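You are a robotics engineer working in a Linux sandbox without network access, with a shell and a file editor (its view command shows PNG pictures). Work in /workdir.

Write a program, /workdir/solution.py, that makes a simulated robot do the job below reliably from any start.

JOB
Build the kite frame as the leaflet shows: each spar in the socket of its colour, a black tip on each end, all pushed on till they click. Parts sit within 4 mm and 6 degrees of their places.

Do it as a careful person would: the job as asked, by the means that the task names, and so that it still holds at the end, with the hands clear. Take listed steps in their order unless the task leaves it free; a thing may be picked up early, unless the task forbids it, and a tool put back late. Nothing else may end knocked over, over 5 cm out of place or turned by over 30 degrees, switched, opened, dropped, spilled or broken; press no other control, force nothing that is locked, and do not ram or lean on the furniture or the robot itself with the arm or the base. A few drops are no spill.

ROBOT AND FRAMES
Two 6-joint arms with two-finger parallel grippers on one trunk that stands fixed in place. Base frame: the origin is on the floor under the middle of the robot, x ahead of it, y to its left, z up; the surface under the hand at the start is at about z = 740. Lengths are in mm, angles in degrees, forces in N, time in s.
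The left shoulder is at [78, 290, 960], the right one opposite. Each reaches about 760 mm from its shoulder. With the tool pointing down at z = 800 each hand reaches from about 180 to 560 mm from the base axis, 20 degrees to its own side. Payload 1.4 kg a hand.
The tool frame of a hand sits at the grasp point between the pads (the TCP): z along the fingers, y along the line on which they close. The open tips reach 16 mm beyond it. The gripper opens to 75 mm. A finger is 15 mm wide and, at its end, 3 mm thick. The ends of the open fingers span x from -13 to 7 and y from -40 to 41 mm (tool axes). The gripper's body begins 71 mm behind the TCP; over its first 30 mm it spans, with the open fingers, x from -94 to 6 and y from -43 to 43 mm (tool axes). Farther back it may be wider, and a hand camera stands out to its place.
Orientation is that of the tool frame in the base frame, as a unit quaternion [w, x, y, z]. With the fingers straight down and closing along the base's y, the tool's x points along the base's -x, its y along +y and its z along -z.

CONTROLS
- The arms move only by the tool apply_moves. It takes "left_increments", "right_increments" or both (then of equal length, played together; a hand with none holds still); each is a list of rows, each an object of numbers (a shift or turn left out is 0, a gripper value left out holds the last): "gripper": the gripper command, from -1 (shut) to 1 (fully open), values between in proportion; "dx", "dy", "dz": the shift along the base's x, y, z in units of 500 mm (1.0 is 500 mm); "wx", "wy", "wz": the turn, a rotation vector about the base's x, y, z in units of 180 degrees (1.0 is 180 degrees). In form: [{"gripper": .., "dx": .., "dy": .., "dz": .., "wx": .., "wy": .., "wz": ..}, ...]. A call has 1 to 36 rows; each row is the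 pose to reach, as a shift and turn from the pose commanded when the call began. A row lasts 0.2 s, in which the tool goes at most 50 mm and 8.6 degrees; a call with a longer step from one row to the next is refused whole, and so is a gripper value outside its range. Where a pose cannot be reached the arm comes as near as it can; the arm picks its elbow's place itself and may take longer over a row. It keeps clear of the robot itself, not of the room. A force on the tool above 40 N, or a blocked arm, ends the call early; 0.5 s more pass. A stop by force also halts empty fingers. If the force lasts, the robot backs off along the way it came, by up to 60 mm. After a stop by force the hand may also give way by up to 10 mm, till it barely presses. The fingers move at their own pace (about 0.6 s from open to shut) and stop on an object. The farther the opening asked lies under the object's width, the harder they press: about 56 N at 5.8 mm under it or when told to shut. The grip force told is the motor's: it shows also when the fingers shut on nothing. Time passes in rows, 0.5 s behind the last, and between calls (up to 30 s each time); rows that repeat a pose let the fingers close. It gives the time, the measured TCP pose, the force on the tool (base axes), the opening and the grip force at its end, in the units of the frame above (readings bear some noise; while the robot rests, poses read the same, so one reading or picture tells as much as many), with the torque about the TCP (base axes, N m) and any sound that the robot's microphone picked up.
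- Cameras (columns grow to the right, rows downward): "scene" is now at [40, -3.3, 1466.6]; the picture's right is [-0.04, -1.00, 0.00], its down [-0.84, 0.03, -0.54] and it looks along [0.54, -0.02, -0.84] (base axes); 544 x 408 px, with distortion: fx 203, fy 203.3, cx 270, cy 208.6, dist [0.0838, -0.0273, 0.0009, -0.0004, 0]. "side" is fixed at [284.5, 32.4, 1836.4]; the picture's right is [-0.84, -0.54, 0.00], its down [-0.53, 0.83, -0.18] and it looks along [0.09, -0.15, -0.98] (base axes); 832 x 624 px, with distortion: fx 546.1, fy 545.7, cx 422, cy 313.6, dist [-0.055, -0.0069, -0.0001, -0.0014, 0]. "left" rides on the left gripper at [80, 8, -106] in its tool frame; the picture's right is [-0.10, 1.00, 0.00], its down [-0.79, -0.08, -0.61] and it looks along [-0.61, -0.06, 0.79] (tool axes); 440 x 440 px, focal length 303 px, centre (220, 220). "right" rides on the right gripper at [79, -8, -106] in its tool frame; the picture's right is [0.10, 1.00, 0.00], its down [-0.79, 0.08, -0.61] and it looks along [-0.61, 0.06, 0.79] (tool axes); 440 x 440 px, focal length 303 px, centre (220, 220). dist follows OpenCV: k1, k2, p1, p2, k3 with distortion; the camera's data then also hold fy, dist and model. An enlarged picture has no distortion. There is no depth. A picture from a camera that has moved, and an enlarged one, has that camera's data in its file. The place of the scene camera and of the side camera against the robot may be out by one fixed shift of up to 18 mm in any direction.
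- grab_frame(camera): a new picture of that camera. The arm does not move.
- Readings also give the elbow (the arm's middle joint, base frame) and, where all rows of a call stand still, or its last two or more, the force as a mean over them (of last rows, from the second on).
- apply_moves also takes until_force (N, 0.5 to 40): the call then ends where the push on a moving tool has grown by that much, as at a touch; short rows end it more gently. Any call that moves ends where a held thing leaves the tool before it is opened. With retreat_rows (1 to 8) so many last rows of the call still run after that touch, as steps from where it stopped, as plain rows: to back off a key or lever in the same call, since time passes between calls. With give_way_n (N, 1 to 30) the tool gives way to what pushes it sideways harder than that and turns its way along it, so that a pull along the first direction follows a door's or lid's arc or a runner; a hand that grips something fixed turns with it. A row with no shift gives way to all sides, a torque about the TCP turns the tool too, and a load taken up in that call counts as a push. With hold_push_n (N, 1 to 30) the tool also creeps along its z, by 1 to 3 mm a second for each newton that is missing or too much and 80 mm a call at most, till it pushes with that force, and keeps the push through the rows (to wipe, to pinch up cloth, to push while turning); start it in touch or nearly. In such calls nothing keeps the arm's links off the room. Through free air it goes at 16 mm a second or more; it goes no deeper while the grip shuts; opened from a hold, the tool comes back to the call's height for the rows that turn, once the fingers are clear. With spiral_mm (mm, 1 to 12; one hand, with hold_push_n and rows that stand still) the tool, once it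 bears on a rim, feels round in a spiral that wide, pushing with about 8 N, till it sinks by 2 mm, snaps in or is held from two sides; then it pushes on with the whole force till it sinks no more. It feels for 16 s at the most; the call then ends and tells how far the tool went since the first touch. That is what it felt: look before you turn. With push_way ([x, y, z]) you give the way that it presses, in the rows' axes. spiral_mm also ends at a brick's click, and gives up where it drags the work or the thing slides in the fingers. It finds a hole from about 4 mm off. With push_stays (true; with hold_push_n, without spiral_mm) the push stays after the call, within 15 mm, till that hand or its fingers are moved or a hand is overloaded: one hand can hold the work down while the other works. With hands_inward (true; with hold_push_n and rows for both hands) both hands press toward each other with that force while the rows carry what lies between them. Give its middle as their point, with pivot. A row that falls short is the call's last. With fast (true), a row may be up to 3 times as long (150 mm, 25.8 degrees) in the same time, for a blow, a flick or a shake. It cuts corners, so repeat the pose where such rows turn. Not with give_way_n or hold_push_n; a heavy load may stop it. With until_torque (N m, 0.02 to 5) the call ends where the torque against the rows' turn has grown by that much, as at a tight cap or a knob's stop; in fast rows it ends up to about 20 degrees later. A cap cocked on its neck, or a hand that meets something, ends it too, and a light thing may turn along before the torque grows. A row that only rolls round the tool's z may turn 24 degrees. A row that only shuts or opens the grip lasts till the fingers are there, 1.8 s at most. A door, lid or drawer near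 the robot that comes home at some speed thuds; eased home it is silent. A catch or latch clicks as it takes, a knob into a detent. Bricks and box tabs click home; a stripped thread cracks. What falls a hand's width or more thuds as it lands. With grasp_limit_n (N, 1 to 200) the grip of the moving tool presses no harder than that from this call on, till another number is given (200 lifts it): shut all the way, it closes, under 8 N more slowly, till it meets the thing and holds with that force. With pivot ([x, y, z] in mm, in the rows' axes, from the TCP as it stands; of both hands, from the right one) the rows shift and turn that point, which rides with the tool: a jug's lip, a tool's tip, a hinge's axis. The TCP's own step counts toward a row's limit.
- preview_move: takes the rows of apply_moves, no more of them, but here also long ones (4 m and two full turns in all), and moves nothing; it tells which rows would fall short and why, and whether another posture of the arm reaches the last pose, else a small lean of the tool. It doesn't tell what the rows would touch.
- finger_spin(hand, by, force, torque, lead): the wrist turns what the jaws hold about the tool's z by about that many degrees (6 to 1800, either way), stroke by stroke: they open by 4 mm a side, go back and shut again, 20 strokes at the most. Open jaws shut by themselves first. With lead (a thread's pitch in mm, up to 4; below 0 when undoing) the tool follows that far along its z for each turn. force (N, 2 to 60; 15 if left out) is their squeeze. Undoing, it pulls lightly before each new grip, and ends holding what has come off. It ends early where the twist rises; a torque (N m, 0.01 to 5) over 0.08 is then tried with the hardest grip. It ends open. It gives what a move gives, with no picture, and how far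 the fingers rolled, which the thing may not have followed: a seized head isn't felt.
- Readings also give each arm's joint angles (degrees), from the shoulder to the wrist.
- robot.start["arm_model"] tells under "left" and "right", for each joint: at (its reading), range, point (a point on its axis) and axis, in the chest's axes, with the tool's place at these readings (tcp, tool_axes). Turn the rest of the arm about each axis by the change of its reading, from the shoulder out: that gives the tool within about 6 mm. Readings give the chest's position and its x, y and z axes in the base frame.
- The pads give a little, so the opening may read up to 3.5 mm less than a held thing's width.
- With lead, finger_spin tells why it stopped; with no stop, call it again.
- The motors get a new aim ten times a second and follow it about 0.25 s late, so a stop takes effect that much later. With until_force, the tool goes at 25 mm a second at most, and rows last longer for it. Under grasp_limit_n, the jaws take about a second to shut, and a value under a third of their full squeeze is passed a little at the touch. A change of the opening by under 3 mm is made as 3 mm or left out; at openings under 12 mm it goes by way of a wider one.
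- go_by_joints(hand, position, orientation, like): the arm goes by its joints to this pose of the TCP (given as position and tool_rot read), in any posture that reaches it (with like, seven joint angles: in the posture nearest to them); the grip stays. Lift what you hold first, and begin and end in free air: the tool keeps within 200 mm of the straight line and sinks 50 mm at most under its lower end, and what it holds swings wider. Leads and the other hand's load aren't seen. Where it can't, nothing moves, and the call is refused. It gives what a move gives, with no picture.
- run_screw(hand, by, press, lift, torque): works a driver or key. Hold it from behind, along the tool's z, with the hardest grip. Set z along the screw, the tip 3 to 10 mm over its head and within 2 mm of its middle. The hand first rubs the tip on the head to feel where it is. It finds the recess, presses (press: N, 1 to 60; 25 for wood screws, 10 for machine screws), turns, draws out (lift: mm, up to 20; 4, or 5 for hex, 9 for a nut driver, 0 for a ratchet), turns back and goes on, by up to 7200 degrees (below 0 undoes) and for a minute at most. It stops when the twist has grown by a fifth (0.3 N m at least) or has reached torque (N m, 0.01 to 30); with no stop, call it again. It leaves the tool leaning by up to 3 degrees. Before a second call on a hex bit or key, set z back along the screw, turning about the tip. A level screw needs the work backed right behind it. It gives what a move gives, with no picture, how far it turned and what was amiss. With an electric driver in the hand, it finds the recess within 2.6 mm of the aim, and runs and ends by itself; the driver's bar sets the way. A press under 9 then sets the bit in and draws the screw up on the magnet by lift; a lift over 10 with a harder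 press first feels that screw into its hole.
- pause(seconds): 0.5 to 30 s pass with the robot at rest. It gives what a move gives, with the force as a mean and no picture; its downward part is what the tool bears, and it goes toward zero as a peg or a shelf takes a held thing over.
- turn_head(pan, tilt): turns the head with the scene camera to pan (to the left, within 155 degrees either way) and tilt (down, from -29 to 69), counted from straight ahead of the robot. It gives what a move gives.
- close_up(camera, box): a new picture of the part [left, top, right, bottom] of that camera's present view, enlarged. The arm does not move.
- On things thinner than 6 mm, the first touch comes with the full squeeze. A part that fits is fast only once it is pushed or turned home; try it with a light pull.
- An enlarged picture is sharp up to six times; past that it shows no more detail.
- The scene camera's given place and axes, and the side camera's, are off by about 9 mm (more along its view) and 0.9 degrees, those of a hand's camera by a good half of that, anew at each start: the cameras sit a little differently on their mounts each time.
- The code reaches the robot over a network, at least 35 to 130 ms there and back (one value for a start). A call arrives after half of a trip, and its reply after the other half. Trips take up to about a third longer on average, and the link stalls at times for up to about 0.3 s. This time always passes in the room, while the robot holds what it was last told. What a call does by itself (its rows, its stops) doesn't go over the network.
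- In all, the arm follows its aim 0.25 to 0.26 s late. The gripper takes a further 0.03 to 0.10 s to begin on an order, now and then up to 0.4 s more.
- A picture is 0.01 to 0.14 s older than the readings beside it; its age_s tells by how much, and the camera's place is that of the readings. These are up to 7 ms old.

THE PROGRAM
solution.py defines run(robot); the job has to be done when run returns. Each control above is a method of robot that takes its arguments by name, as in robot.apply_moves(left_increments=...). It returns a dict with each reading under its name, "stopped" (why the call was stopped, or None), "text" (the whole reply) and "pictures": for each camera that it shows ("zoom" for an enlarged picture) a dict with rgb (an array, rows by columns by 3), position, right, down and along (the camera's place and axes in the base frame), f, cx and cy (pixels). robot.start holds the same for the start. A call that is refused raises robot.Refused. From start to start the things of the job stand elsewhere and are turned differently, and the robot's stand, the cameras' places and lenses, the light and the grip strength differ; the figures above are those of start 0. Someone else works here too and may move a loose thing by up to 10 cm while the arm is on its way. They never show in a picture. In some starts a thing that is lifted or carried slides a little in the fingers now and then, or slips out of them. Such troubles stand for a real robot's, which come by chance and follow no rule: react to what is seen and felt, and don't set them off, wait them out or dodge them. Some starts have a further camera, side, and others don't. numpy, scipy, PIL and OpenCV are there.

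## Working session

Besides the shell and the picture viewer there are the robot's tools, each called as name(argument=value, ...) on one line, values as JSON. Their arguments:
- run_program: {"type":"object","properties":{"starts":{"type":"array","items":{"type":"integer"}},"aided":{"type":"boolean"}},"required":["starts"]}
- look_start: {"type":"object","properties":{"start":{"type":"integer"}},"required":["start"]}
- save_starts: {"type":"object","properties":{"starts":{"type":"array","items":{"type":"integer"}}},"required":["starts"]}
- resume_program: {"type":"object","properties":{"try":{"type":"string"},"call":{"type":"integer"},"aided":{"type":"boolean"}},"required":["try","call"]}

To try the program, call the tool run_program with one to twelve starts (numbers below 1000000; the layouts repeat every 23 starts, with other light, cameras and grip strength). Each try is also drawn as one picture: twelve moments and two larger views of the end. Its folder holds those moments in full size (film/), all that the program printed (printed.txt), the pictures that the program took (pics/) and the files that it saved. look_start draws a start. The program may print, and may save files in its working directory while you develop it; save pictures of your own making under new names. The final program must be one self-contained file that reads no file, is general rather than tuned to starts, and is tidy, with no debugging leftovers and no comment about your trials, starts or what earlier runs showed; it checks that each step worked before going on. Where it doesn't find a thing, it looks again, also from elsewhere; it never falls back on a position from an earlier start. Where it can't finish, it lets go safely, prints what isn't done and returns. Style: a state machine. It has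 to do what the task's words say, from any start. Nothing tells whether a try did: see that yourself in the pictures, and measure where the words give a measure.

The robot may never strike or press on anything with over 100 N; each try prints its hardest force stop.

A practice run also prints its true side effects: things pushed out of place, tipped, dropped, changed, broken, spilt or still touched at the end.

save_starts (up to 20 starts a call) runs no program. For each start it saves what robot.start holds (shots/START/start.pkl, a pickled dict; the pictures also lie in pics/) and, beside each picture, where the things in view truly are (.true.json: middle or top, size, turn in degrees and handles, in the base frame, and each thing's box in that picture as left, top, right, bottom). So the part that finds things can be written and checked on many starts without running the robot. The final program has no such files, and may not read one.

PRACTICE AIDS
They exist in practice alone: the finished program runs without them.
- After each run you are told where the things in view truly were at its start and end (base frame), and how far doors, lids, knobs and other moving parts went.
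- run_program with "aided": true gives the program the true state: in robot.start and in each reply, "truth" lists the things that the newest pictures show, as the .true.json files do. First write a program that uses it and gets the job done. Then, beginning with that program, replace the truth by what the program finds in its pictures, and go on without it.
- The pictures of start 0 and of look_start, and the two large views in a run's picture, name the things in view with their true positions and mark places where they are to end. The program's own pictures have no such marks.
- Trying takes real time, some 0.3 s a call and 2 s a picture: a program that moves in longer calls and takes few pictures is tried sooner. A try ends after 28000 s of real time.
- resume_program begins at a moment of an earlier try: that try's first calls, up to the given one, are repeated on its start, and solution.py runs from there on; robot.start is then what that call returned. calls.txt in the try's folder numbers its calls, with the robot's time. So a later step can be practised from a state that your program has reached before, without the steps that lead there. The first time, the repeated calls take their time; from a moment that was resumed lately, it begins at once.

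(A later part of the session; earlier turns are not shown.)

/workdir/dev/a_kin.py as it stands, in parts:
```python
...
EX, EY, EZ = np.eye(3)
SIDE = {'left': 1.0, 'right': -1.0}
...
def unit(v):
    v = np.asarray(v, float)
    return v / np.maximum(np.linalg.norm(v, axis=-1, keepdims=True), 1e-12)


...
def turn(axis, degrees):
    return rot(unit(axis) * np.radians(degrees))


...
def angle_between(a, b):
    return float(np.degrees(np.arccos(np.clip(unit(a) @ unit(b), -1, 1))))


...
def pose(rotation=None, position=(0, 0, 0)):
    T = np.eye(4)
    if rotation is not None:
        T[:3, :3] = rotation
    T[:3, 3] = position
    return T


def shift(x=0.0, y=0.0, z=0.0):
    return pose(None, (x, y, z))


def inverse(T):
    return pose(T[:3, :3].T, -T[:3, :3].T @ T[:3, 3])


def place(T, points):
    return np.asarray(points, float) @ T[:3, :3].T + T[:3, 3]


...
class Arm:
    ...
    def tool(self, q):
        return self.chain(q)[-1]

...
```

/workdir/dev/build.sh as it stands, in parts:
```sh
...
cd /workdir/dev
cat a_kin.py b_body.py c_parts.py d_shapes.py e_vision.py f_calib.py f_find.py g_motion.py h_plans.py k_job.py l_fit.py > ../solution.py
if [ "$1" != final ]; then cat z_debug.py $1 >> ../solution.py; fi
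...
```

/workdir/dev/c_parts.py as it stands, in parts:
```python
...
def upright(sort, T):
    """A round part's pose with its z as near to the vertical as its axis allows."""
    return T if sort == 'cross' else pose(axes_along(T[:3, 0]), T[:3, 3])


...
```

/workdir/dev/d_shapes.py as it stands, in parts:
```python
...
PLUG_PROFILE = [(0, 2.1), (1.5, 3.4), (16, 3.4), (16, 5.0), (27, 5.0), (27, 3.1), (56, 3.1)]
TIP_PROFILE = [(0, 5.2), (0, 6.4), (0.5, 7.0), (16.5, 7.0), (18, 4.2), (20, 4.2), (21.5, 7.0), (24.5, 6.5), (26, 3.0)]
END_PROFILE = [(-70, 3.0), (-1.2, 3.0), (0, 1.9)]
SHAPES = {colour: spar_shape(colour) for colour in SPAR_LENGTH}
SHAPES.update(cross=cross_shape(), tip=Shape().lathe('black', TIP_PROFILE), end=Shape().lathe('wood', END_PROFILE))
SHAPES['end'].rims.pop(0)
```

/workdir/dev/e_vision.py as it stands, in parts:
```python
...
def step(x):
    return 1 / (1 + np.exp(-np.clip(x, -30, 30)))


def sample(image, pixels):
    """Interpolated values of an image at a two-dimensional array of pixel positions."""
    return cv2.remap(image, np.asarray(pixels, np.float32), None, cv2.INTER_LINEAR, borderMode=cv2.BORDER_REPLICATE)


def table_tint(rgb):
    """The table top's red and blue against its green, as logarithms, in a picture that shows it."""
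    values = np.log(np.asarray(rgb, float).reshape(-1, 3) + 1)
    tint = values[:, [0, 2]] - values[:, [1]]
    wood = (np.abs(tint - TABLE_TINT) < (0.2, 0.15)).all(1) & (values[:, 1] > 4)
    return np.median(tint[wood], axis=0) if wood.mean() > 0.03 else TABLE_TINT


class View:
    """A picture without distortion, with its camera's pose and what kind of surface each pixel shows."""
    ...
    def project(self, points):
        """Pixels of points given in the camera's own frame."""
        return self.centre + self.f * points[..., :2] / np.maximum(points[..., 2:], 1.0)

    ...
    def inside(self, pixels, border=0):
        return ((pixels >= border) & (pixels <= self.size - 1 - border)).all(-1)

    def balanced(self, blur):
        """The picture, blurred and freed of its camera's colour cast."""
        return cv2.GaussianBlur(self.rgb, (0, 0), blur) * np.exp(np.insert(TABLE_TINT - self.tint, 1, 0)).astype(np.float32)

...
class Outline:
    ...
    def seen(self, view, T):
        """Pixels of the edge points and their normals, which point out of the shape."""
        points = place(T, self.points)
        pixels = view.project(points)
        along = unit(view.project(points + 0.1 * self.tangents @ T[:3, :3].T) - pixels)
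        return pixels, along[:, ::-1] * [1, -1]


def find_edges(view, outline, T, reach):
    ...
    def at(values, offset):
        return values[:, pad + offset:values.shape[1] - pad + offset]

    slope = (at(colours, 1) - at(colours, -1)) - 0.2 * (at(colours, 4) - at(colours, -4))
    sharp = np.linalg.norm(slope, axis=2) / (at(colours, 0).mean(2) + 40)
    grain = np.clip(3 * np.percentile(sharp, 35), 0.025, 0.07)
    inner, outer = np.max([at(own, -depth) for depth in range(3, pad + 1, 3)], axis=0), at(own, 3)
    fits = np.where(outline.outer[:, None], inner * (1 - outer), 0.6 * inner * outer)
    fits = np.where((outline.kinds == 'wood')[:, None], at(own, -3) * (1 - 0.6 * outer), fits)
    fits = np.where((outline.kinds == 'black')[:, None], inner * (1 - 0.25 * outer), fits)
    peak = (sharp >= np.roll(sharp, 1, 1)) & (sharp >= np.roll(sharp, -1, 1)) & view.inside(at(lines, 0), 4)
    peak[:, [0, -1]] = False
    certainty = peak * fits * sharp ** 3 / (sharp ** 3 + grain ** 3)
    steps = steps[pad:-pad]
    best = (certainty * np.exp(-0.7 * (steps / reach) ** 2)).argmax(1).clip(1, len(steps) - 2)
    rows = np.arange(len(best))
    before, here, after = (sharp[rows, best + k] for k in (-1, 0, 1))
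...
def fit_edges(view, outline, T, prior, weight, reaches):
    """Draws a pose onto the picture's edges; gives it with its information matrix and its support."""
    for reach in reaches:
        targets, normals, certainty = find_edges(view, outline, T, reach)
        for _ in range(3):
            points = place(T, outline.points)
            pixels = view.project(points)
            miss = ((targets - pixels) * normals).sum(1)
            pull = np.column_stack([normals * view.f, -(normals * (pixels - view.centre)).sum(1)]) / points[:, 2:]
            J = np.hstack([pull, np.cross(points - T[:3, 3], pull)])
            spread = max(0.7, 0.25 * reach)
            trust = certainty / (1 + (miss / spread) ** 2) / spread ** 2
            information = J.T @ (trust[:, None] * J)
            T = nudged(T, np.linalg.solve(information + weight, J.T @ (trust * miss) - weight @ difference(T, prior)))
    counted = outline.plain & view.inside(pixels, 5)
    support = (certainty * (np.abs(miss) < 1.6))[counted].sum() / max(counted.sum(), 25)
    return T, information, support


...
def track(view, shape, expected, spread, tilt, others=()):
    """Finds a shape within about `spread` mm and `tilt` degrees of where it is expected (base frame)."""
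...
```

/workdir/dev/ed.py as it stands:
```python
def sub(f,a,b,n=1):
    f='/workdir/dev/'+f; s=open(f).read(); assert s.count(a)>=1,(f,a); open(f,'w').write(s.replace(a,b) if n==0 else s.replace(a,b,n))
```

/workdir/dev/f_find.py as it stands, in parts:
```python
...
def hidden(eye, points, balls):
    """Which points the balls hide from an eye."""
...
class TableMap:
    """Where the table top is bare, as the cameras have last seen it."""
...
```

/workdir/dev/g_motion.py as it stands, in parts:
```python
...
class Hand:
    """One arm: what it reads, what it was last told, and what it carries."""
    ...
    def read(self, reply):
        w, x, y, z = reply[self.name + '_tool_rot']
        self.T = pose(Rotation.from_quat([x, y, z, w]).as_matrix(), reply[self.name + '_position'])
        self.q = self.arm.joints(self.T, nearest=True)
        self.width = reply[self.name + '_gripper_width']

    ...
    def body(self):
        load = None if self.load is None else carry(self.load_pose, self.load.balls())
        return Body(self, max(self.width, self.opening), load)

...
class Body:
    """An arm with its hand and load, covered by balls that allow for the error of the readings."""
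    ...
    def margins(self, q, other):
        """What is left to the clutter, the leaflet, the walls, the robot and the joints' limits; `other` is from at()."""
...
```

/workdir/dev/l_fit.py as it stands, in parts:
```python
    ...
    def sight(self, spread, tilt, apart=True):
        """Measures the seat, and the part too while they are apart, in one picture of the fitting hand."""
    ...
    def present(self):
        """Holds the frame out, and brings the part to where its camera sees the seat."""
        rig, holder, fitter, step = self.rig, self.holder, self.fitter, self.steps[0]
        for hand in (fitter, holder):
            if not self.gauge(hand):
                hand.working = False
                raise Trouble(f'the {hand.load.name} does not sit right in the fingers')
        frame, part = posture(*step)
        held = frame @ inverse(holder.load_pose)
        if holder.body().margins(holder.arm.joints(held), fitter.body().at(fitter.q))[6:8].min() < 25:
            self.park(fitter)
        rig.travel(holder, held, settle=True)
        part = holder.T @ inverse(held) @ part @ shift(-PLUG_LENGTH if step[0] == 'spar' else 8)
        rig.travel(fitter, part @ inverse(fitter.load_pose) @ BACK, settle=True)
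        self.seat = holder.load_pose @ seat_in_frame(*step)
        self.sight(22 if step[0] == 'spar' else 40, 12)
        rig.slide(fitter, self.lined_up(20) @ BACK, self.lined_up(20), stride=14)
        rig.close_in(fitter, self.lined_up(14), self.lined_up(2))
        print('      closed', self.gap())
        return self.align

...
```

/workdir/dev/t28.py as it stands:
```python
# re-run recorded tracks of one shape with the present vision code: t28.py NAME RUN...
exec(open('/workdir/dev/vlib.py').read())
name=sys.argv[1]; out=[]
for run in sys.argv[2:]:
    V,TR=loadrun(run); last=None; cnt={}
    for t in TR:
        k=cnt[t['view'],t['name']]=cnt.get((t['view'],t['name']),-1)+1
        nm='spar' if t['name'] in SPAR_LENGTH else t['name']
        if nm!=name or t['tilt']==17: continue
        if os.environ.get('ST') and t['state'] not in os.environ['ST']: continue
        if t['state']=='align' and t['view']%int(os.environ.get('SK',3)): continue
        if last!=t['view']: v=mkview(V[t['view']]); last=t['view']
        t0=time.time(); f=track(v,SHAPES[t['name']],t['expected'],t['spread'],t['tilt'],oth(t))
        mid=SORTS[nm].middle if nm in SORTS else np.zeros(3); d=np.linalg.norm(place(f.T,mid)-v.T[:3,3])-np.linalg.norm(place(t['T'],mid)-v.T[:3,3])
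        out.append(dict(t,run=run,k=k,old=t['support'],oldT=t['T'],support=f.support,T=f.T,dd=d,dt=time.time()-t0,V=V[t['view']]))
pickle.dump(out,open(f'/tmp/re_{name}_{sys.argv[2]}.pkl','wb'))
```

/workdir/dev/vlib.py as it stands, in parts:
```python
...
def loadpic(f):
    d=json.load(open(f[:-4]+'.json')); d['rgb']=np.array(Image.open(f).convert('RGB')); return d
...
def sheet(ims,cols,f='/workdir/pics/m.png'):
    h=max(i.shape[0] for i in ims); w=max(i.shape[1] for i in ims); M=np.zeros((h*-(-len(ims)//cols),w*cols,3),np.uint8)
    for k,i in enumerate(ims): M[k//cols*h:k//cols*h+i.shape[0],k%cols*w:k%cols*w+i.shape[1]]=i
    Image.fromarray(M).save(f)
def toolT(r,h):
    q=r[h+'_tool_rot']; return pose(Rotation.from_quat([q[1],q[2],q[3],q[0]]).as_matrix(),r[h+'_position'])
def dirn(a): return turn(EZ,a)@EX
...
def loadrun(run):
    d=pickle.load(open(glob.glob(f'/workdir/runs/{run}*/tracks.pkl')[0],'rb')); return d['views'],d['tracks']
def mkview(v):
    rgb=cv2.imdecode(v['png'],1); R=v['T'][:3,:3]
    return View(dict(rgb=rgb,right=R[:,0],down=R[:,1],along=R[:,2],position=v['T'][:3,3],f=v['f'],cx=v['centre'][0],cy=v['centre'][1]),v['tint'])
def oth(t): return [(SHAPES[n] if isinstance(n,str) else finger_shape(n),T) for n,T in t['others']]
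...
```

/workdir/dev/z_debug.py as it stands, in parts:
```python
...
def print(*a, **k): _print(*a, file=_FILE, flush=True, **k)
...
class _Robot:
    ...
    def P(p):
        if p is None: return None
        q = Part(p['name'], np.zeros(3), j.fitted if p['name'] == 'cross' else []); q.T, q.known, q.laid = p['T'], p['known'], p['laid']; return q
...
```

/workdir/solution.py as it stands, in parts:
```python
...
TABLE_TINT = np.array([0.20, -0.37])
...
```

View /workdir/pics/m.png

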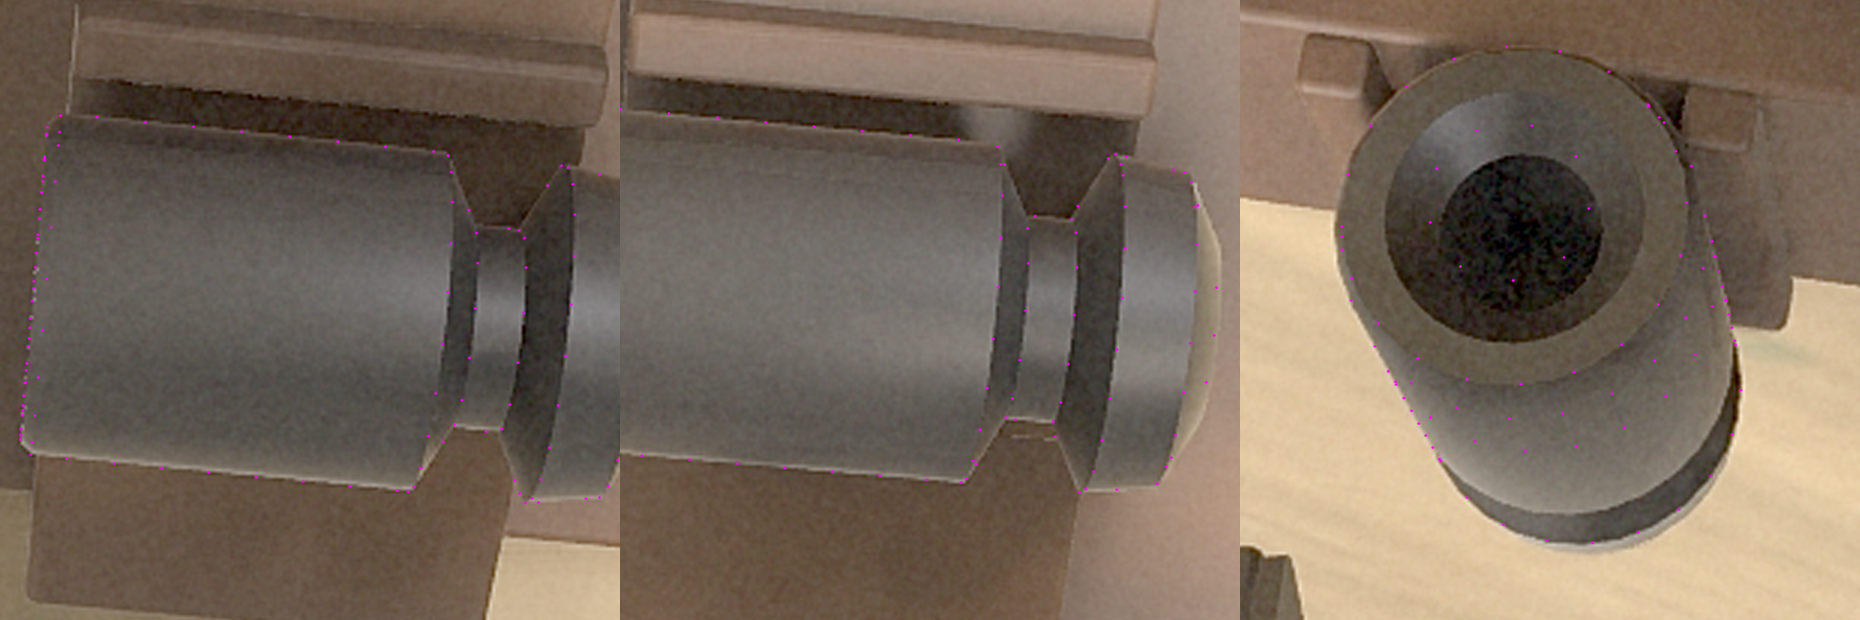

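```bash
cd /workdir/dev; export OMP_NUM_THREADS=1 OPENBLAS_NUM_THREADS=1; python3 - <<'E'
from ed import sub
sub('d_shapes.py',"[(0, 5.2), (0, 6.4), (0.5, 7.0), (16.5","[(0, 4.95), (0, 6.55), (0.5, 7.0), (16.5")
sub('d_shapes.py',"SHAPES['end'].rims.pop(0)\n","del SHAPES['end'].rims[0], SHAPES['tip'].rims[2]  # these do not show as edges\n")
sub('e_vision.py',"""    counted = outline.plain & view.inside(pixels, 5)
    support = (certainty * (np.abs(miss) < 1.6))[counted].sum() / max(counted.sum(), 25)
""","""    counted = outline.plain & view.inside(pixels, 5)
    support = (certainty * (np.abs(miss) < 1.6))[counted].sum() / max((0.55 + 0.45 * outline.outer)[counted].sum(), 25)
""")
E
cd ..; (python3 dev/t28.py tip 028_start0 028_start5 & python3 dev/t28.py tip 028_start3 028_start14; wait); python3 dev/t29.py tip; python3 - <<'E'
exec(open('/workdir/dev/vlib.py').read())
O=sum((pickle.load(open(f,'rb')) for f in sorted(glob.glob(f'/tmp/re_tip_*.pkl'))),[])
G={}
for o in O:
    if o['state']=='pick': G.setdefault((o['run'],o['view']),[]).append(o)
el=lambda T:np.degrees(np.arcsin(T[2,0]))
for o in sorted([max(g,key=lambda o:o['support']) for g in G.values()],key=lambda o:o['support'])[2:14]:
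    v=mkview(o['V']); r=[]
    for a in (-8,8):
        for d in (0,-6):
            m=place(o['T'],[13,0,0]); ray=unit(m-v.T[:3,3]); R=turn(np.cross(o['T'][:3,0],EZ),a); T=pose(R,m+d*ray-R@m)@o['T']
            f=track(v,SHAPES['tip'],T,6,10,oth(o)); r.append((round(f.support,2),round(el(f.T)),round((place(f.T,[13,0,0])-m)@ray,1)))
    print(o['run'][-2:],o['view'],o['spread'],'%.2f tilt exp %.0f fit %.0f'%(o['support'],el(o['expected']),el(o['T'])),[float(x) for x in max(r)])
E
```

```text
align  24 old [0.82 0.83 0.87 0.91 0.91] new [0.83 0.87 0.95 1.   1.02] dd [-4.1 -3.6 -0.4  0.1  0.3] t 0.20
pick  51 old [0.02 0.58 0.7  0.8  0.85] new [0.07 0.69 0.86 0.92 1.01] dd [-14.5 -11.2  -0.4   0.2   1.7] t 0.28
    margin old [0.01 0.05 0.15 0.27 0.39] new [0.03 0.23 0.34 0.43 0.47] flips [('t3', 3), ('t3', 94)]
pick far 46 old [0.   0.7  0.79 0.85 0.88] new [0.   0.8  0.85 0.93 0.99] dd [-36.8  -4.5  -0.    1.5   4.8] t 0.27
    margin old [0.   0.09 0.17 0.23 0.27] new [0.   0.26 0.35 0.54 0.6 ] flips [('t5', 89), ('t5', 177), ('t3', 5), ('14', 98)]
present  42 old [0.2  0.73 0.84 0.88 0.94] new [0.53 0.84 0.92 1.01 1.06] dd [-5.5 -2.7  0.2  0.7  1.8] t 0.23
t5 139 12 0.47 tilt exp -3 fit -4 [0.48, -4.0, 0.1]
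14 89 12 0.54 tilt exp 3 fit 2 [0.56, 0.0, -2.3]
14 67 12 0.61 tilt exp 3 fit 1 [0.63, 2.0, -0.0]
14 90 10 0.61 tilt exp -0 fit 2 [0.63, 3.0, 0.2]
t5 93 12 0.69 tilt exp 3 fit 2 [0.69, 3.0, -0.2]
t0 67 12 0.71 tilt exp 1 fit 2 [0.72, -2.0, -1.9]
t0 64 10 0.71 tilt exp 7 fit 3 [0.8, 0.0, -3.4]
14 77 12 0.72 tilt exp 0 fit -1 [0.72, 0.0, -0.0]
t5 182 12 0.73 tilt exp 1 fit -0 [0.72, 0.0, -0.1]
t3 99 32 0.74 tilt exp 0 fit 3 [0.8, 7.0, 1.1]
t5 138 32 0.75 tilt exp -2 fit -4 [0.76, -3.0, -2.1]
14 101 12 0.76 tilt exp 0 fit -0 [0.77, 0.0, -0.1]
```

```bash
cd /workdir; export OMP_NUM_THREADS=1 OPENBLAS_NUM_THREADS=1; for n in spar cross; do (SK=4 python3 dev/t28.py $n 028_start0 028_start5 & SK=4 python3 dev/t28.py $n 028_start3 028_start14; wait); echo $n; python3 dev/t29.py $n; done; cp pics/m.png pics/cross.png; (SK=1 python3 dev/t28.py end 028_start0 028_start5 & SK=1 python3 dev/t28.py end 028_start3 028_start14; wait); echo end; KEY="-abs(o['dd'])" Z=2 python3 dev/t29.py end
```

```text
spar
align  16 old [0.86 0.9  0.92 0.94 0.95] new [0.85 0.9  0.92 0.94 0.95] dd [-0.   0.   0.1  0.2  0.2] t 0.20
pick  46 old [0.72 0.88 0.92 0.95 0.96] new [0.58 0.73 0.82 0.85 0.87] dd [-4.9 -1.6  0.   1.   3.2] t 0.28
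pick far 36 old [0.89 0.92 0.94 0.97 0.98] new [0.73 0.74 0.79 0.86 0.89] dd [-4.  -2.7 -0.1  2.1  3.9] t 0.28
present  40 old [0.74 0.82 0.91 0.94 0.95] new [0.74 0.78 0.88 0.93 0.95] dd [-2.  -0.1  0.   0.2  0.4] t 0.20
cross
align  16 old [0.69 0.75 0.81 0.9  0.91] new [0.77 0.78 0.85 0.9  0.92] dd [-0.4 -0.3  0.1  3.4  4.1] t 0.37
insert  17 old [0.39 0.66 0.75 0.86 0.96] new [0.49 0.64 0.75 0.87 0.95] dd [-7.3 -0.2  0.   0.4  0.8] t 0.34
pick  7 old [0.86 0.89 0.91 0.93 0.94] new [0.87 0.88 0.9  0.93 0.93] dd [-0.1 -0.1  0.   0.1  0.2] t 0.31
pick far 7 old [0.89 0.9  0.94 0.94 0.94] new [0.89 0.9  0.92 0.94 0.94] dd [-0.9 -0.4 -0.   0.1  0.2] t 0.34
present  39 old [0.78 0.79 0.81 0.94 0.97] new [0.76 0.78 0.82 0.94 0.97] dd [-0.1 -0.1 -0.   0.   0.1] t 0.30
present far 20 old [0.22 0.29 0.79 0.87 0.94] new [0.25 0.31 0.8  0.87 0.92] dd [-3.9 -3.6 -0.2  0.7  3.5] t 0.37
end
align  81 old [0.69 0.85 0.94 0.97 0.98] new [0.3  0.38 0.62 0.92 0.94] dd [-27.   -9.2  -0.1   0.5  22.9] t 0.22
insert  20 old [0.82 0.89 0.96 0.98 0.98] new [0.39 0.39 0.58 0.92 0.92] dd [-28.8  -9.8  -0.    0.2   0.2] t 0.22
present far 18 old [0.76 0.91 0.95 0.97 0.98] new [0.37 0.37 0.39 0.9  0.91] dd [-46.  -44.9  -0.3   0.2   0.3] t 0.25
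```

View /workdir/pics/m.png

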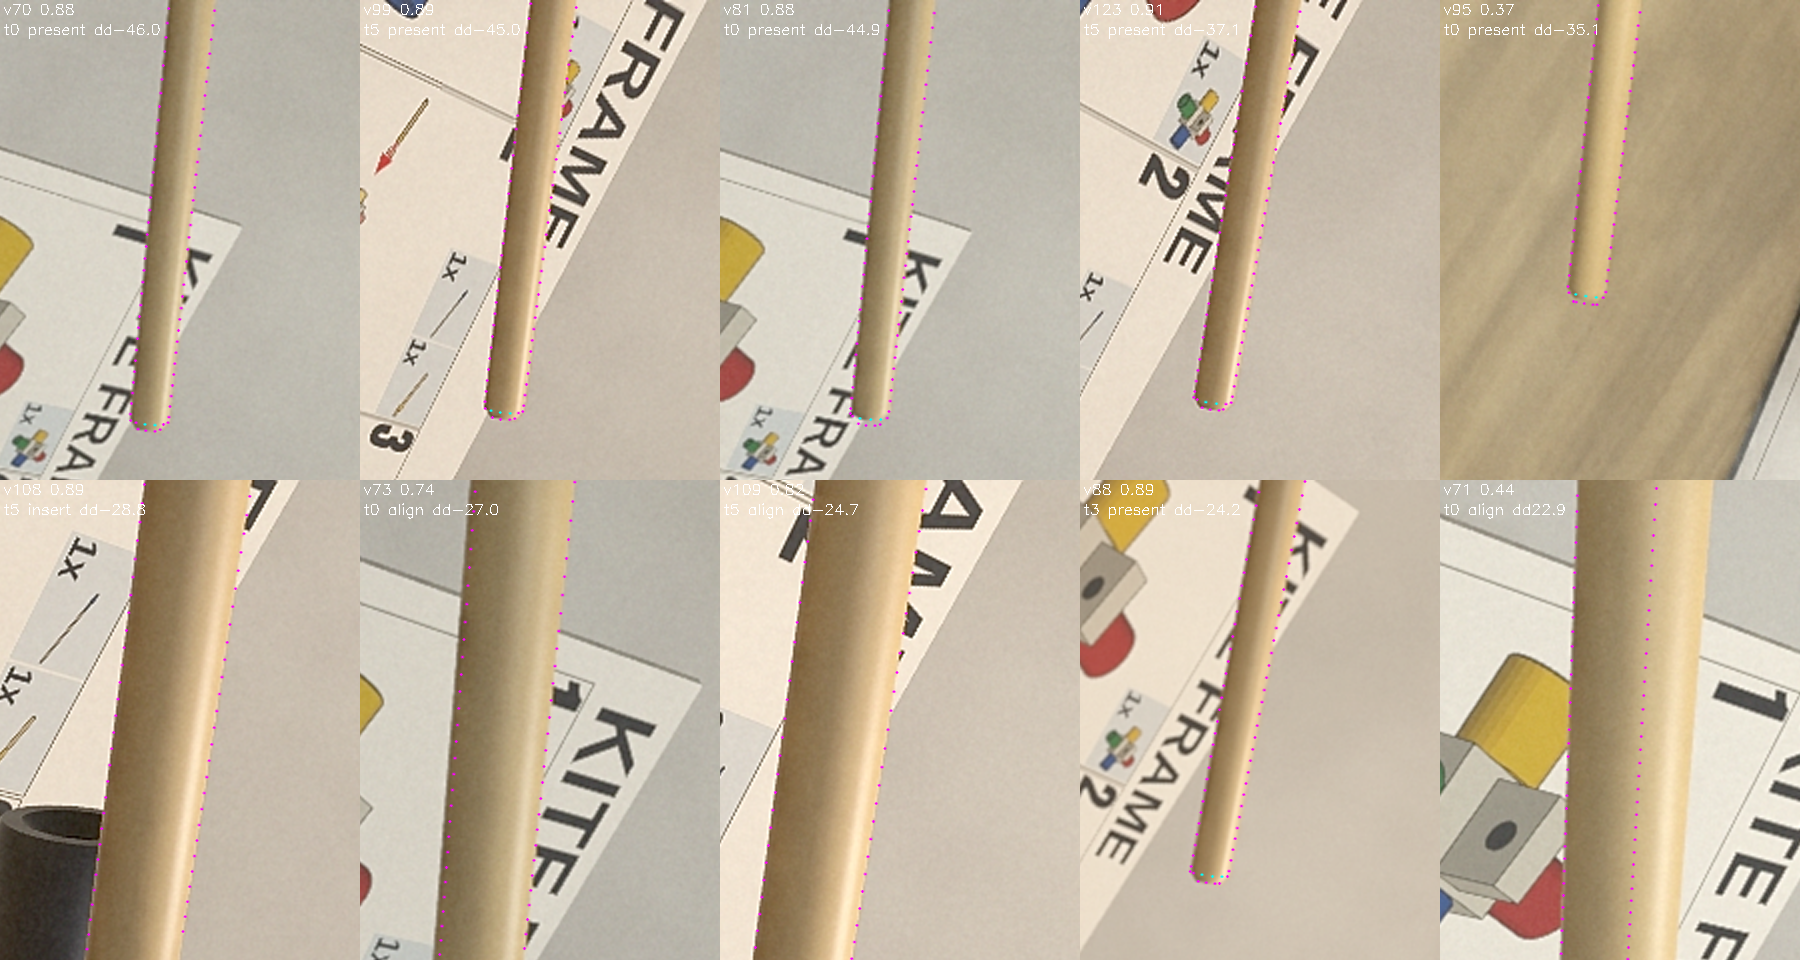

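View /workdir/pics/cross.png

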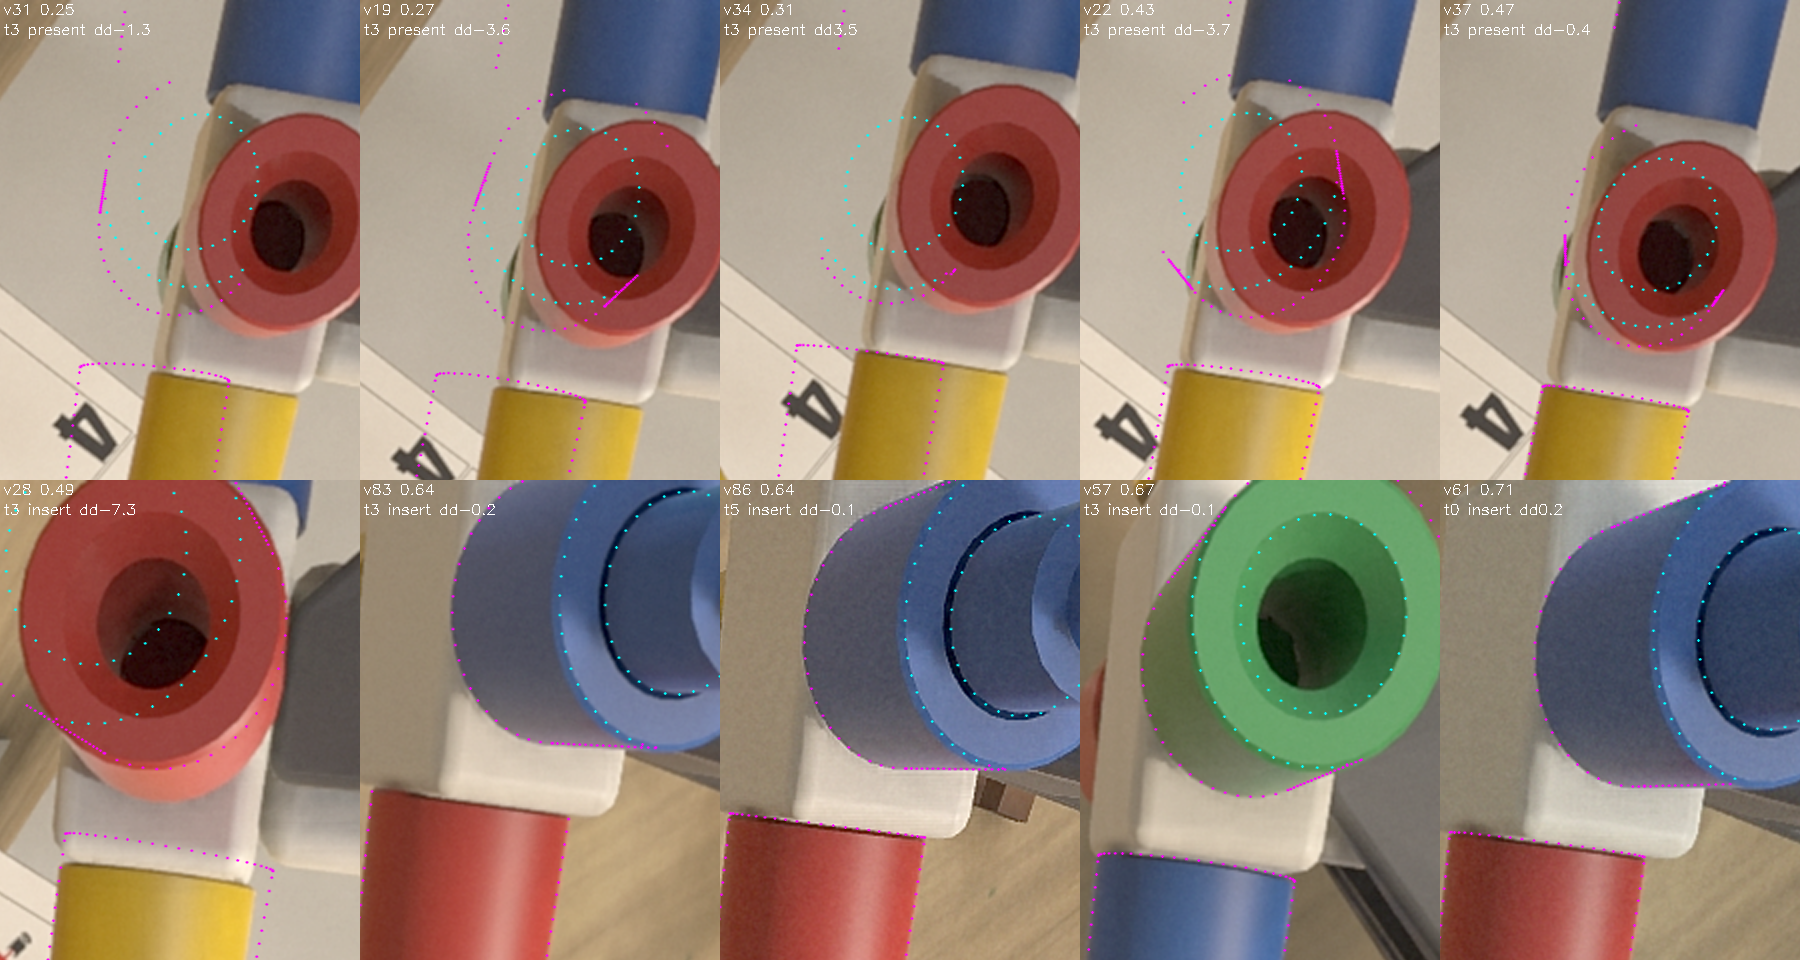

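```bash
cd /workdir/dev; export OMP_NUM_THREADS=1 OPENBLAS_NUM_THREADS=1; python3 - <<'E'
from ed import sub
sub('e_vision.py',"at(own, -3) * (1 - 0.6 * outer)","at(own, -3) * (1 - 0.3 * outer)")
sub('l_fit.py',"self.sight(22 if step[0] == 'spar' else 40, 12)","self.sight(40 if step[0] == 'spar' else 50, 14)")
E
cd ..; cat > dev/t31.py <<'E'
exec(open('/workdir/dev/vlib.py').read())
for run in sys.argv[1:]:
    V,TR=loadrun(run)
    for t in TR:
        if t['state']=='present' and t['spread']>20:
            v=mkview(V[t['view']]); t0=time.time(); f=track(v,SHAPES[t['name']],t['expected'],40 if t['name']=='cross' else 50,14,oth(t)); C=inverse(v.T)
            ray=unit(t['expected'][:3,3]-v.T[:3,3]); d=f.T[:3,3]-t['expected'][:3,3]
            print(run[-2:],t['view'],t['name'],'%.2f'%f.support,'depth %.0f across %.0f angle %.0f  %.1fs'%(d@ray,np.linalg.norm(d-(d@ray)*ray),angle_between(f.T[:3,0],t['expected'][:3,0]),time.time()-t0))
E
(python3 dev/t31.py 028_start0 028_start5 >/tmp/a.txt & python3 dev/t31.py 028_start3 028_start14 > /tmp/b.txt; wait); paste /tmp/a.txt /tmp/b.txt
```

```text
t0 18 cross 0.87 depth 6 across 10 angle 3  0.5s	t3 19 cross 0.80 depth -0 across 30 angle 4  0.3s
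t0 30 cross 0.77 depth 11 across 7 angle 1  0.6s	t3 22 cross 0.73 depth -7 across 29 angle 5  0.4s
t0 42 cross 0.92 depth 11 across 7 angle 3  0.5s	t3 31 cross 0.73 depth -6 across 29 angle 4  0.4s
t0 57 cross 0.80 depth 13 across 5 angle 1  0.5s	t3 34 cross 0.72 depth -9 across 29 angle 5  0.3s
t0 70 end 0.89 depth 3 across 12 angle 4  0.3s	t3 37 cross 0.70 depth -8 across 27 angle 4  0.4s
t0 81 end 0.89 depth 2 across 11 angle 3  0.3s	t3 52 cross 0.80 depth -3 across 19 angle 3  0.4s
t0 95 end 0.63 depth 11 across 13 angle 2  0.3s	t3 66 cross 0.86 depth -9 across 16 angle 3  0.3s
t0 107 end 0.69 depth 3 across 6 angle 2  0.3s	t3 79 cross 0.70 depth -1 across 17 angle 2  0.5s
t0 118 end 0.79 depth 19 across 10 angle 3  0.3s	t3 88 end 0.90 depth 8 across 35 angle 4  0.3s
t5 32 cross 0.83 depth -3 across 12 angle 2  0.5s	t3 103 end 0.69 depth -2 across 20 angle 2  0.3s
t5 56 cross 0.80 depth 1 across 5 angle 3  0.5s	t3 114 end 0.67 depth -4 across 23 angle 4  0.3s
t5 69 cross 0.84 depth -5 across 5 angle 2  0.5s	t3 125 end 0.64 depth 11 across 8 angle 2  0.3s
t5 82 cross 0.75 depth 1 across 6 angle 5  0.5s	14 21 cross 0.88 depth 10 across 3 angle 2  0.5s
t5 99 end 0.92 depth 1 across 13 angle 3  0.3s	14 33 cross 0.82 depth 3 across 2 angle 3  0.5s
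t5 123 end 0.91 depth 4 across 14 angle 6  0.3s	14 44 cross 0.82 depth 1 across 5 angle 3  0.4s
t5 144 end 0.67 depth -9 across 4 angle 2  0.3s	14 52 cross 0.75 depth 5 across 2 angle 3  0.5s
t5 150 end 0.69 depth -8 across 1 angle 1  0.3s	14 62 end 0.93 depth 18 across 5 angle 3  0.3s
t5 161 end 0.68 depth -13 across 7 angle 2  0.3s	14 80 end 0.68 depth 7 across 7 angle 3  0.3s
	14 93 end 0.67 depth 4 across 11 angle 4  0.3s
	14 104 end 0.82 depth 13 across 6 angle 3  0.3s
```

```bash
cd /workdir; export OMP_NUM_THREADS=1; python3 - <<'E'
exec(open('dev/vlib.py').read())
V,TR=loadrun('028_start5'); t=max([t for t in TR if t['view']==9],key=lambda t:t['support']); print(t['name'],t['support'])
fs=sorted(glob.glob('runs/028_start5/pics/*_right.png')); print([f[-14:] for f in fs][:8])
ims=[]
for f in fs[1:3]:
    v=View(loadpic(f),TABLE_TINT); T=t['T']
    # top view in the spar's frame at the height of the ribs' tops
    xs,ys=np.meshgrid(np.arange(-70,190,.3),np.arange(-95,95,.3)); P=place(inverse(v.T)@shift(*(v.T[:3,3]-V[9]['T'][:3,3]))@upright('spar',T),np.dstack([xs,-ys,0*xs-2]))
    im=((sample(v.rgb,v.project(P))/255)**.7*255).astype(np.uint8)
    for x in range(-60,190,20): cv2.line(im,(int((x+70)/.3),0),(int((x+70)/.3),20),(255,0,255)); cv2.putText(im,str(x),(int((x+70)/.3),32),0,.45,(255,255,255))
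    ims.append(im)
sheet(ims[:1],1)
E
```

```text
yellow 0.9717676336115056
['/000_right.png', '/021_right.png', '/086_right.png', '/102_right.png', '/115_right.png', '/130_right.png', '/145_right.png', '/230_right.png']
```

View /workdir/pics/m.png

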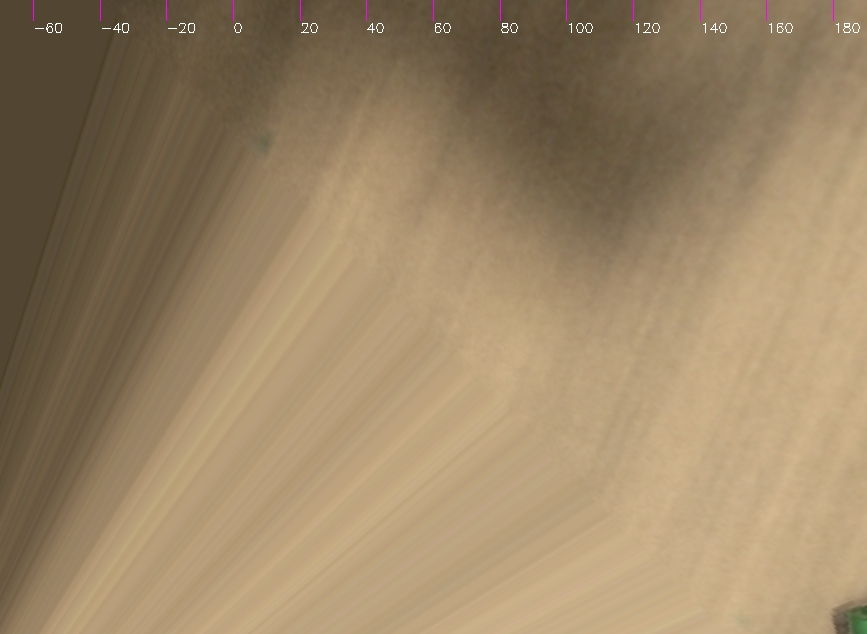

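```bash
cd /workdir; export OMP_NUM_THREADS=1; python3 - <<'E'
exec(open('dev/vlib.py').read())
ims=[]
for run in ('028_start5','028_start0'):
    V,TR=loadrun(run); t=max([t for t in TR if t['name']=='yellow' and t['tilt']==17][:12],key=lambda t:t['support']); VT=V[t['view']]['T']
    fs=sorted(glob.glob(f'runs/{run}/pics/*_right.png')); f=min(fs,key=lambda f:np.linalg.norm(np.array(json.load(open(f[:-4]+'.json'))['position'])-VT[:3,3]))
    v=View(loadpic(f),TABLE_TINT); T=t['T']
    xs,ys=np.meshgrid(np.arange(-70,190,.3),np.arange(-110,60,.3)); P=place(inverse(VT)@upright('spar',T),np.dstack([xs,-ys,0*xs-1]))
    im=((sample(v.rgb,v.project(P))/255)**.7*255).astype(np.uint8)
    for x in range(-60,190,20): cv2.line(im,(int((x+70)/.3),0),(int((x+70)/.3),20),(255,0,255)); cv2.putText(im,str(x),(int((x+70)/.3),32),0,.45,(255,255,255))
    ims.append(im)
sheet(ims,2)
E
```

```text
(no output)
```

View /workdir/pics/m.png

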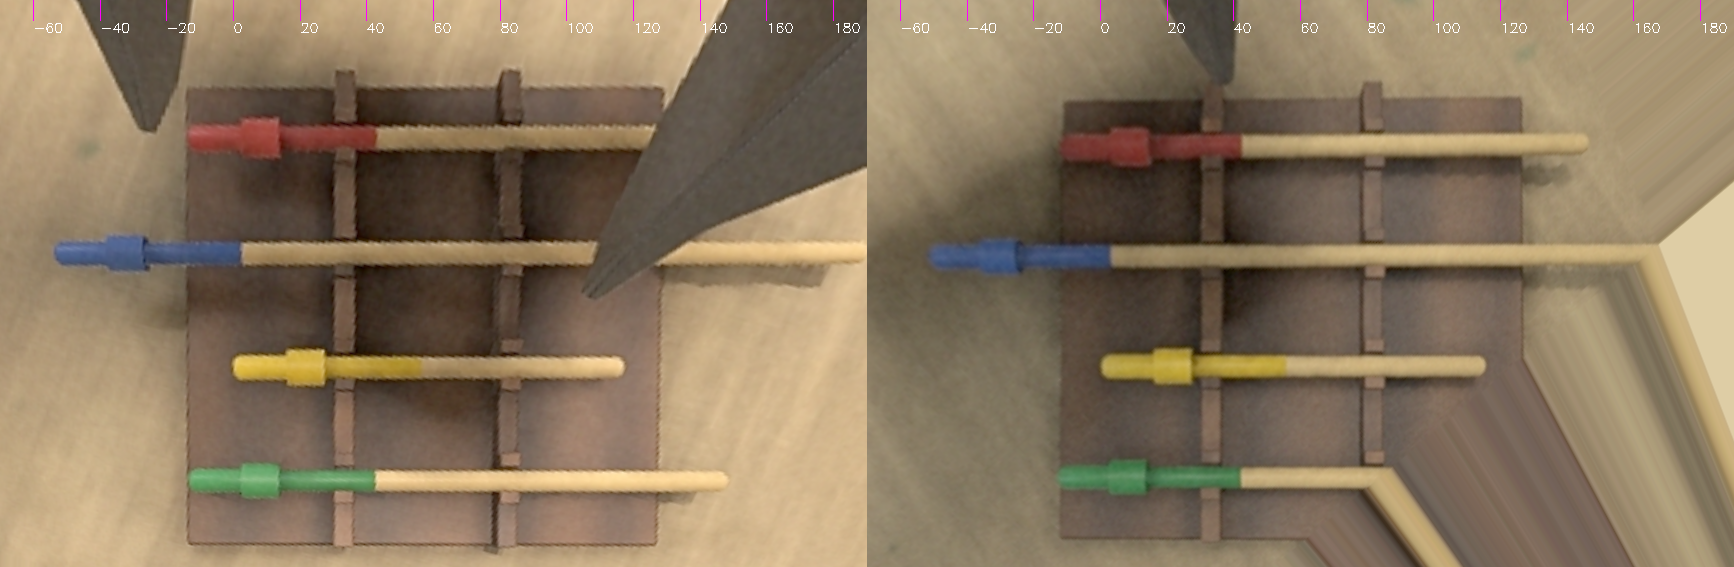

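```bash
cd /workdir; export OMP_NUM_THREADS=1; grep -n -A7 '^\[60 ' runs/028_start14/log.txt | cut -c1-260; tail -5 runs/028_start0/log.txt | cut -c1-200; ls runs/028_start0/*put_down*; python3 - <<'E'
exec(open('dev/vlib.py').read())
d=pickle.load(open('runs/028_start14/tracks.pkl','rb')); st=pickle.load(open('runs/028_start14/start.pkl','rb')); HL,HR=Hand('left',st),Hand('right',st)
for m in d['moves']:
    if 63<=m['call']<=67:
        q=m['rows']['left']; print(m['call'],m['state'],len(q),np.degrees(q[-1]).round(),HL.arm.tool(q[-1])[:3,3].round(),HL.arm.tool(q[-1])[:3,2].round(2),'meas',HL.arm.tool(m['after']['left'][1])[:3,3].round())
        if m['call']>=66:
            for r in q[:6]: print('     ',HL.arm.tool(r)[:3,3].round(),Body(HL,43).margins(r,Body(HR,75).at(m['after']['right'][1])).round())
ims=[]
for run in ('028_start0','028_start3'):
  for f in (sorted(glob.glob(f'runs/{run}/job_*_choose.pkl'),key=lambda f:int(f.split('_')[-2]))[0],glob.glob(f'runs/{run}/job_*_put_down.pkl')[0]):
    j=pickle.load(open(f,'rb'))
    for c,L in j['layers'].items(): ims.append(cv2.resize(np.dstack([L[1]*255,L[0]*160,0*L[0]]).astype(np.uint8)[::-1,::-1],None,fx=1.6,fy=1.6,interpolation=0))
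sheet(ims,4)
E
```

```text
36:[60 t=81] lay   left
37-   >> 67 None ["left hand out of reach, approached as far as the arm can: row 4 (row 4: the arm would meet the robot's body; short by 8.0 mm and 0.0 degrees)"]
38-lay: a move was cut short: out of reach
39-[67 t=94] recover   
40-   >> 68 None ["left hand out of reach, approached as far as the arm can: row 1 (row 1: the arm would meet the robot's body; short by 17.0 mm and 0.0 degrees)"]
41-recover: a move was cut short: out of reach
42-[68 t=95] recover   
43-[69 t=97] inspect red [522.    3.7 755. ] 
[497 t=984] put_down   
[497 t=984] lay   left
    laid cross [400. 260. 754.] [9.7 2.6 0. ]
[504 t=1000] finish   
The kite frame is built.
runs/028_start0/job_497_put_down.pkl
63 lay 3 [-57.  40. 100.  38. -28. -86.] [311. -12. 774.] [ 0.41  0.23 -0.88] meas [312. -14. 779.]
64 lay 13 [-57.  43. 101.  35. -28. -86.] [311. -12. 752.] [ 0.41  0.23 -0.88] meas [313. -14. 758.]
65 lay 2 [-57.  43. 101.  35. -28. -86.] [311. -12. 752.] [ 0.41  0.23 -0.88] meas [317. -20. 759.]
66 lay 7 [-59.  34.  96.  49. -28. -88.] [301. -18. 827.] [ 0.41  0.23 -0.88] meas [300. -13. 778.]
      [307. -14. 762.] [-35. 312. 286.   2. 117. 158. 209. 210. 113.]
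      [304. -16. 772.] [-26. 316. 283.  -2. 115. 157. 202. 205. 110.]
      [301. -18. 782.] [-16. 319. 280.  -5. 112. 156. 195. 201. 108.]
      [301. -18. 793.] [ -5. 319. 276.  -5. 112. 155. 191. 197. 108.]
      [301. -18. 804.] [  7. 319. 272.  -5. 112. 154. 186. 192. 108.]
      [301. -18. 815.] [ 18. 319. 268.  -5. 112. 152. 183. 187. 108.]
67 recover 5 [-58.  34.  97.  48. -28. -88.] [300. -14. 819.] [ 0.41  0.24 -0.88] meas [300. -13. 778.]
      [300. -16. 810.] [ 12. 319. 270.  -6. 111. 153. 186. 190. 109.]
      [300. -14. 793.] [ -4. 319. 275.  -6. 111. 155. 193. 199. 110.]
      [300. -14. 806.] [  9. 319. 271.  -6. 111. 153. 188. 193. 110.]
      [300. -14. 819.] [ 22. 319. 266.  -6. 111. 152. 184. 187. 110.]
      [300. -14. 819.] [ 22. 319. 266.  -6. 111. 152. 184. 187. 110.]
```

View /workdir/pics/m.png

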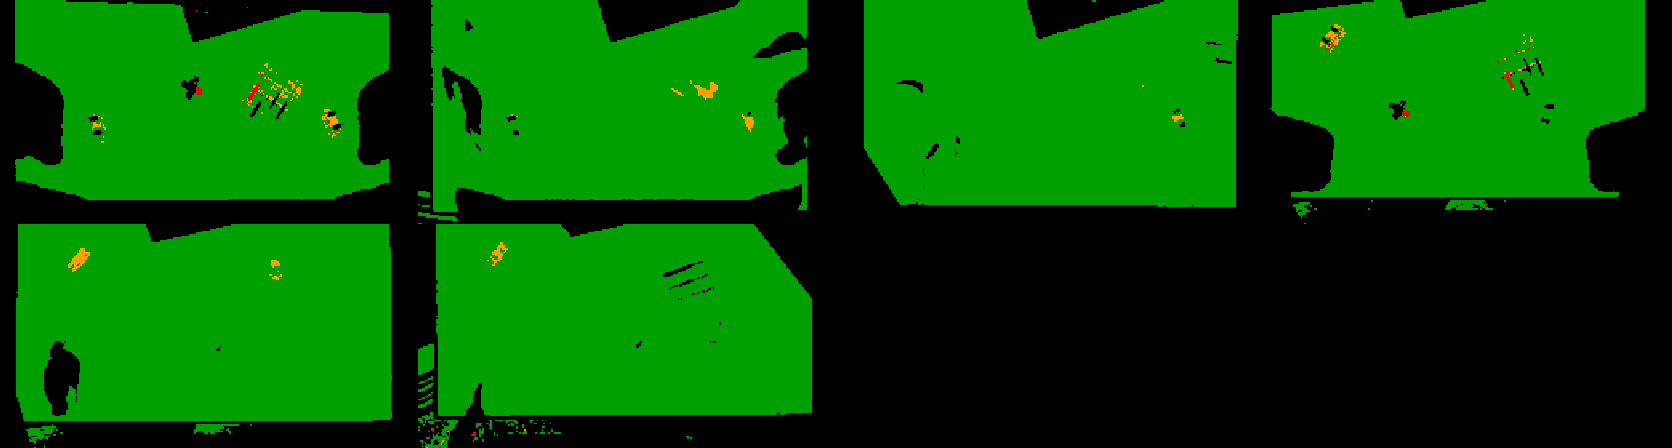

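```bash
cd /workdir; export OMP_NUM_THREADS=1; cat > dev/t32.py <<'E'
exec(open('/workdir/dev/vlib.py').read())
def things(i):
    th={}
    for f in glob.glob(f'/workdir/shots/{i}/pics/*.true.json'):
        for t in json.load(open(f))['things']: th[(t['name'],tuple(t['centre']))]=t
    return list(th.values())
def views(i):
    st=pickle.load(open(f'shots/{i}/start.pkl','rb')); hs=[Hand(n,st) for n in SIDE]
    cov=np.vstack([b for h in hs for b in h.body().at(h.q)[:2]])+[0,0,0,20]
    for c,p in st['pictures'].items():
        if c in SIDE: continue
        K=np.array([[p['f'],0,p['cx']],[0,p.get('fy',p['f']),p['cy']],[0,0,1]]); p=dict(p); t=table_tint(p['rgb']); p['rgb']=cv2.undistort(np.asarray(p['rgb']),K,np.array(p.get('dist',np.zeros(5)),float))
        yield c,View(p,t),cov
if __name__=='__main__':
  tm=TableMap(); P=tm.points; ims=[]
  for i in range(23):
    for c,v,cov in views(i):
        px=v.project(place(inverse(v.T),P)); seen=v.inside(px)&~hidden(v.T[:3,3],P,cov); L=sample(np.log(v.balanced(1.0)+2),px)
        hue=L[...,0]-2*L[...,1]+L[...,2]; li=L[...,1]; ok=seen&(abs(P[...,1])<470)&(P[...,0]>280)&(P[...,0]<700); h0,l0=np.median(hue[ok]),np.median(li[ok])
        if i%2==0: ims.append(cv2.resize((np.dstack([(hue-h0)/.3,(l0-li)/1.0,(l0-li)/1.0]).clip(0,1)*seen[...,None]*255).astype(np.uint8)[::-1,::-1],None,fx=1.3,fy=1.3))
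  sheet(ims,5)
E
python3 dev/t32.py
```

```text
(no output)
```

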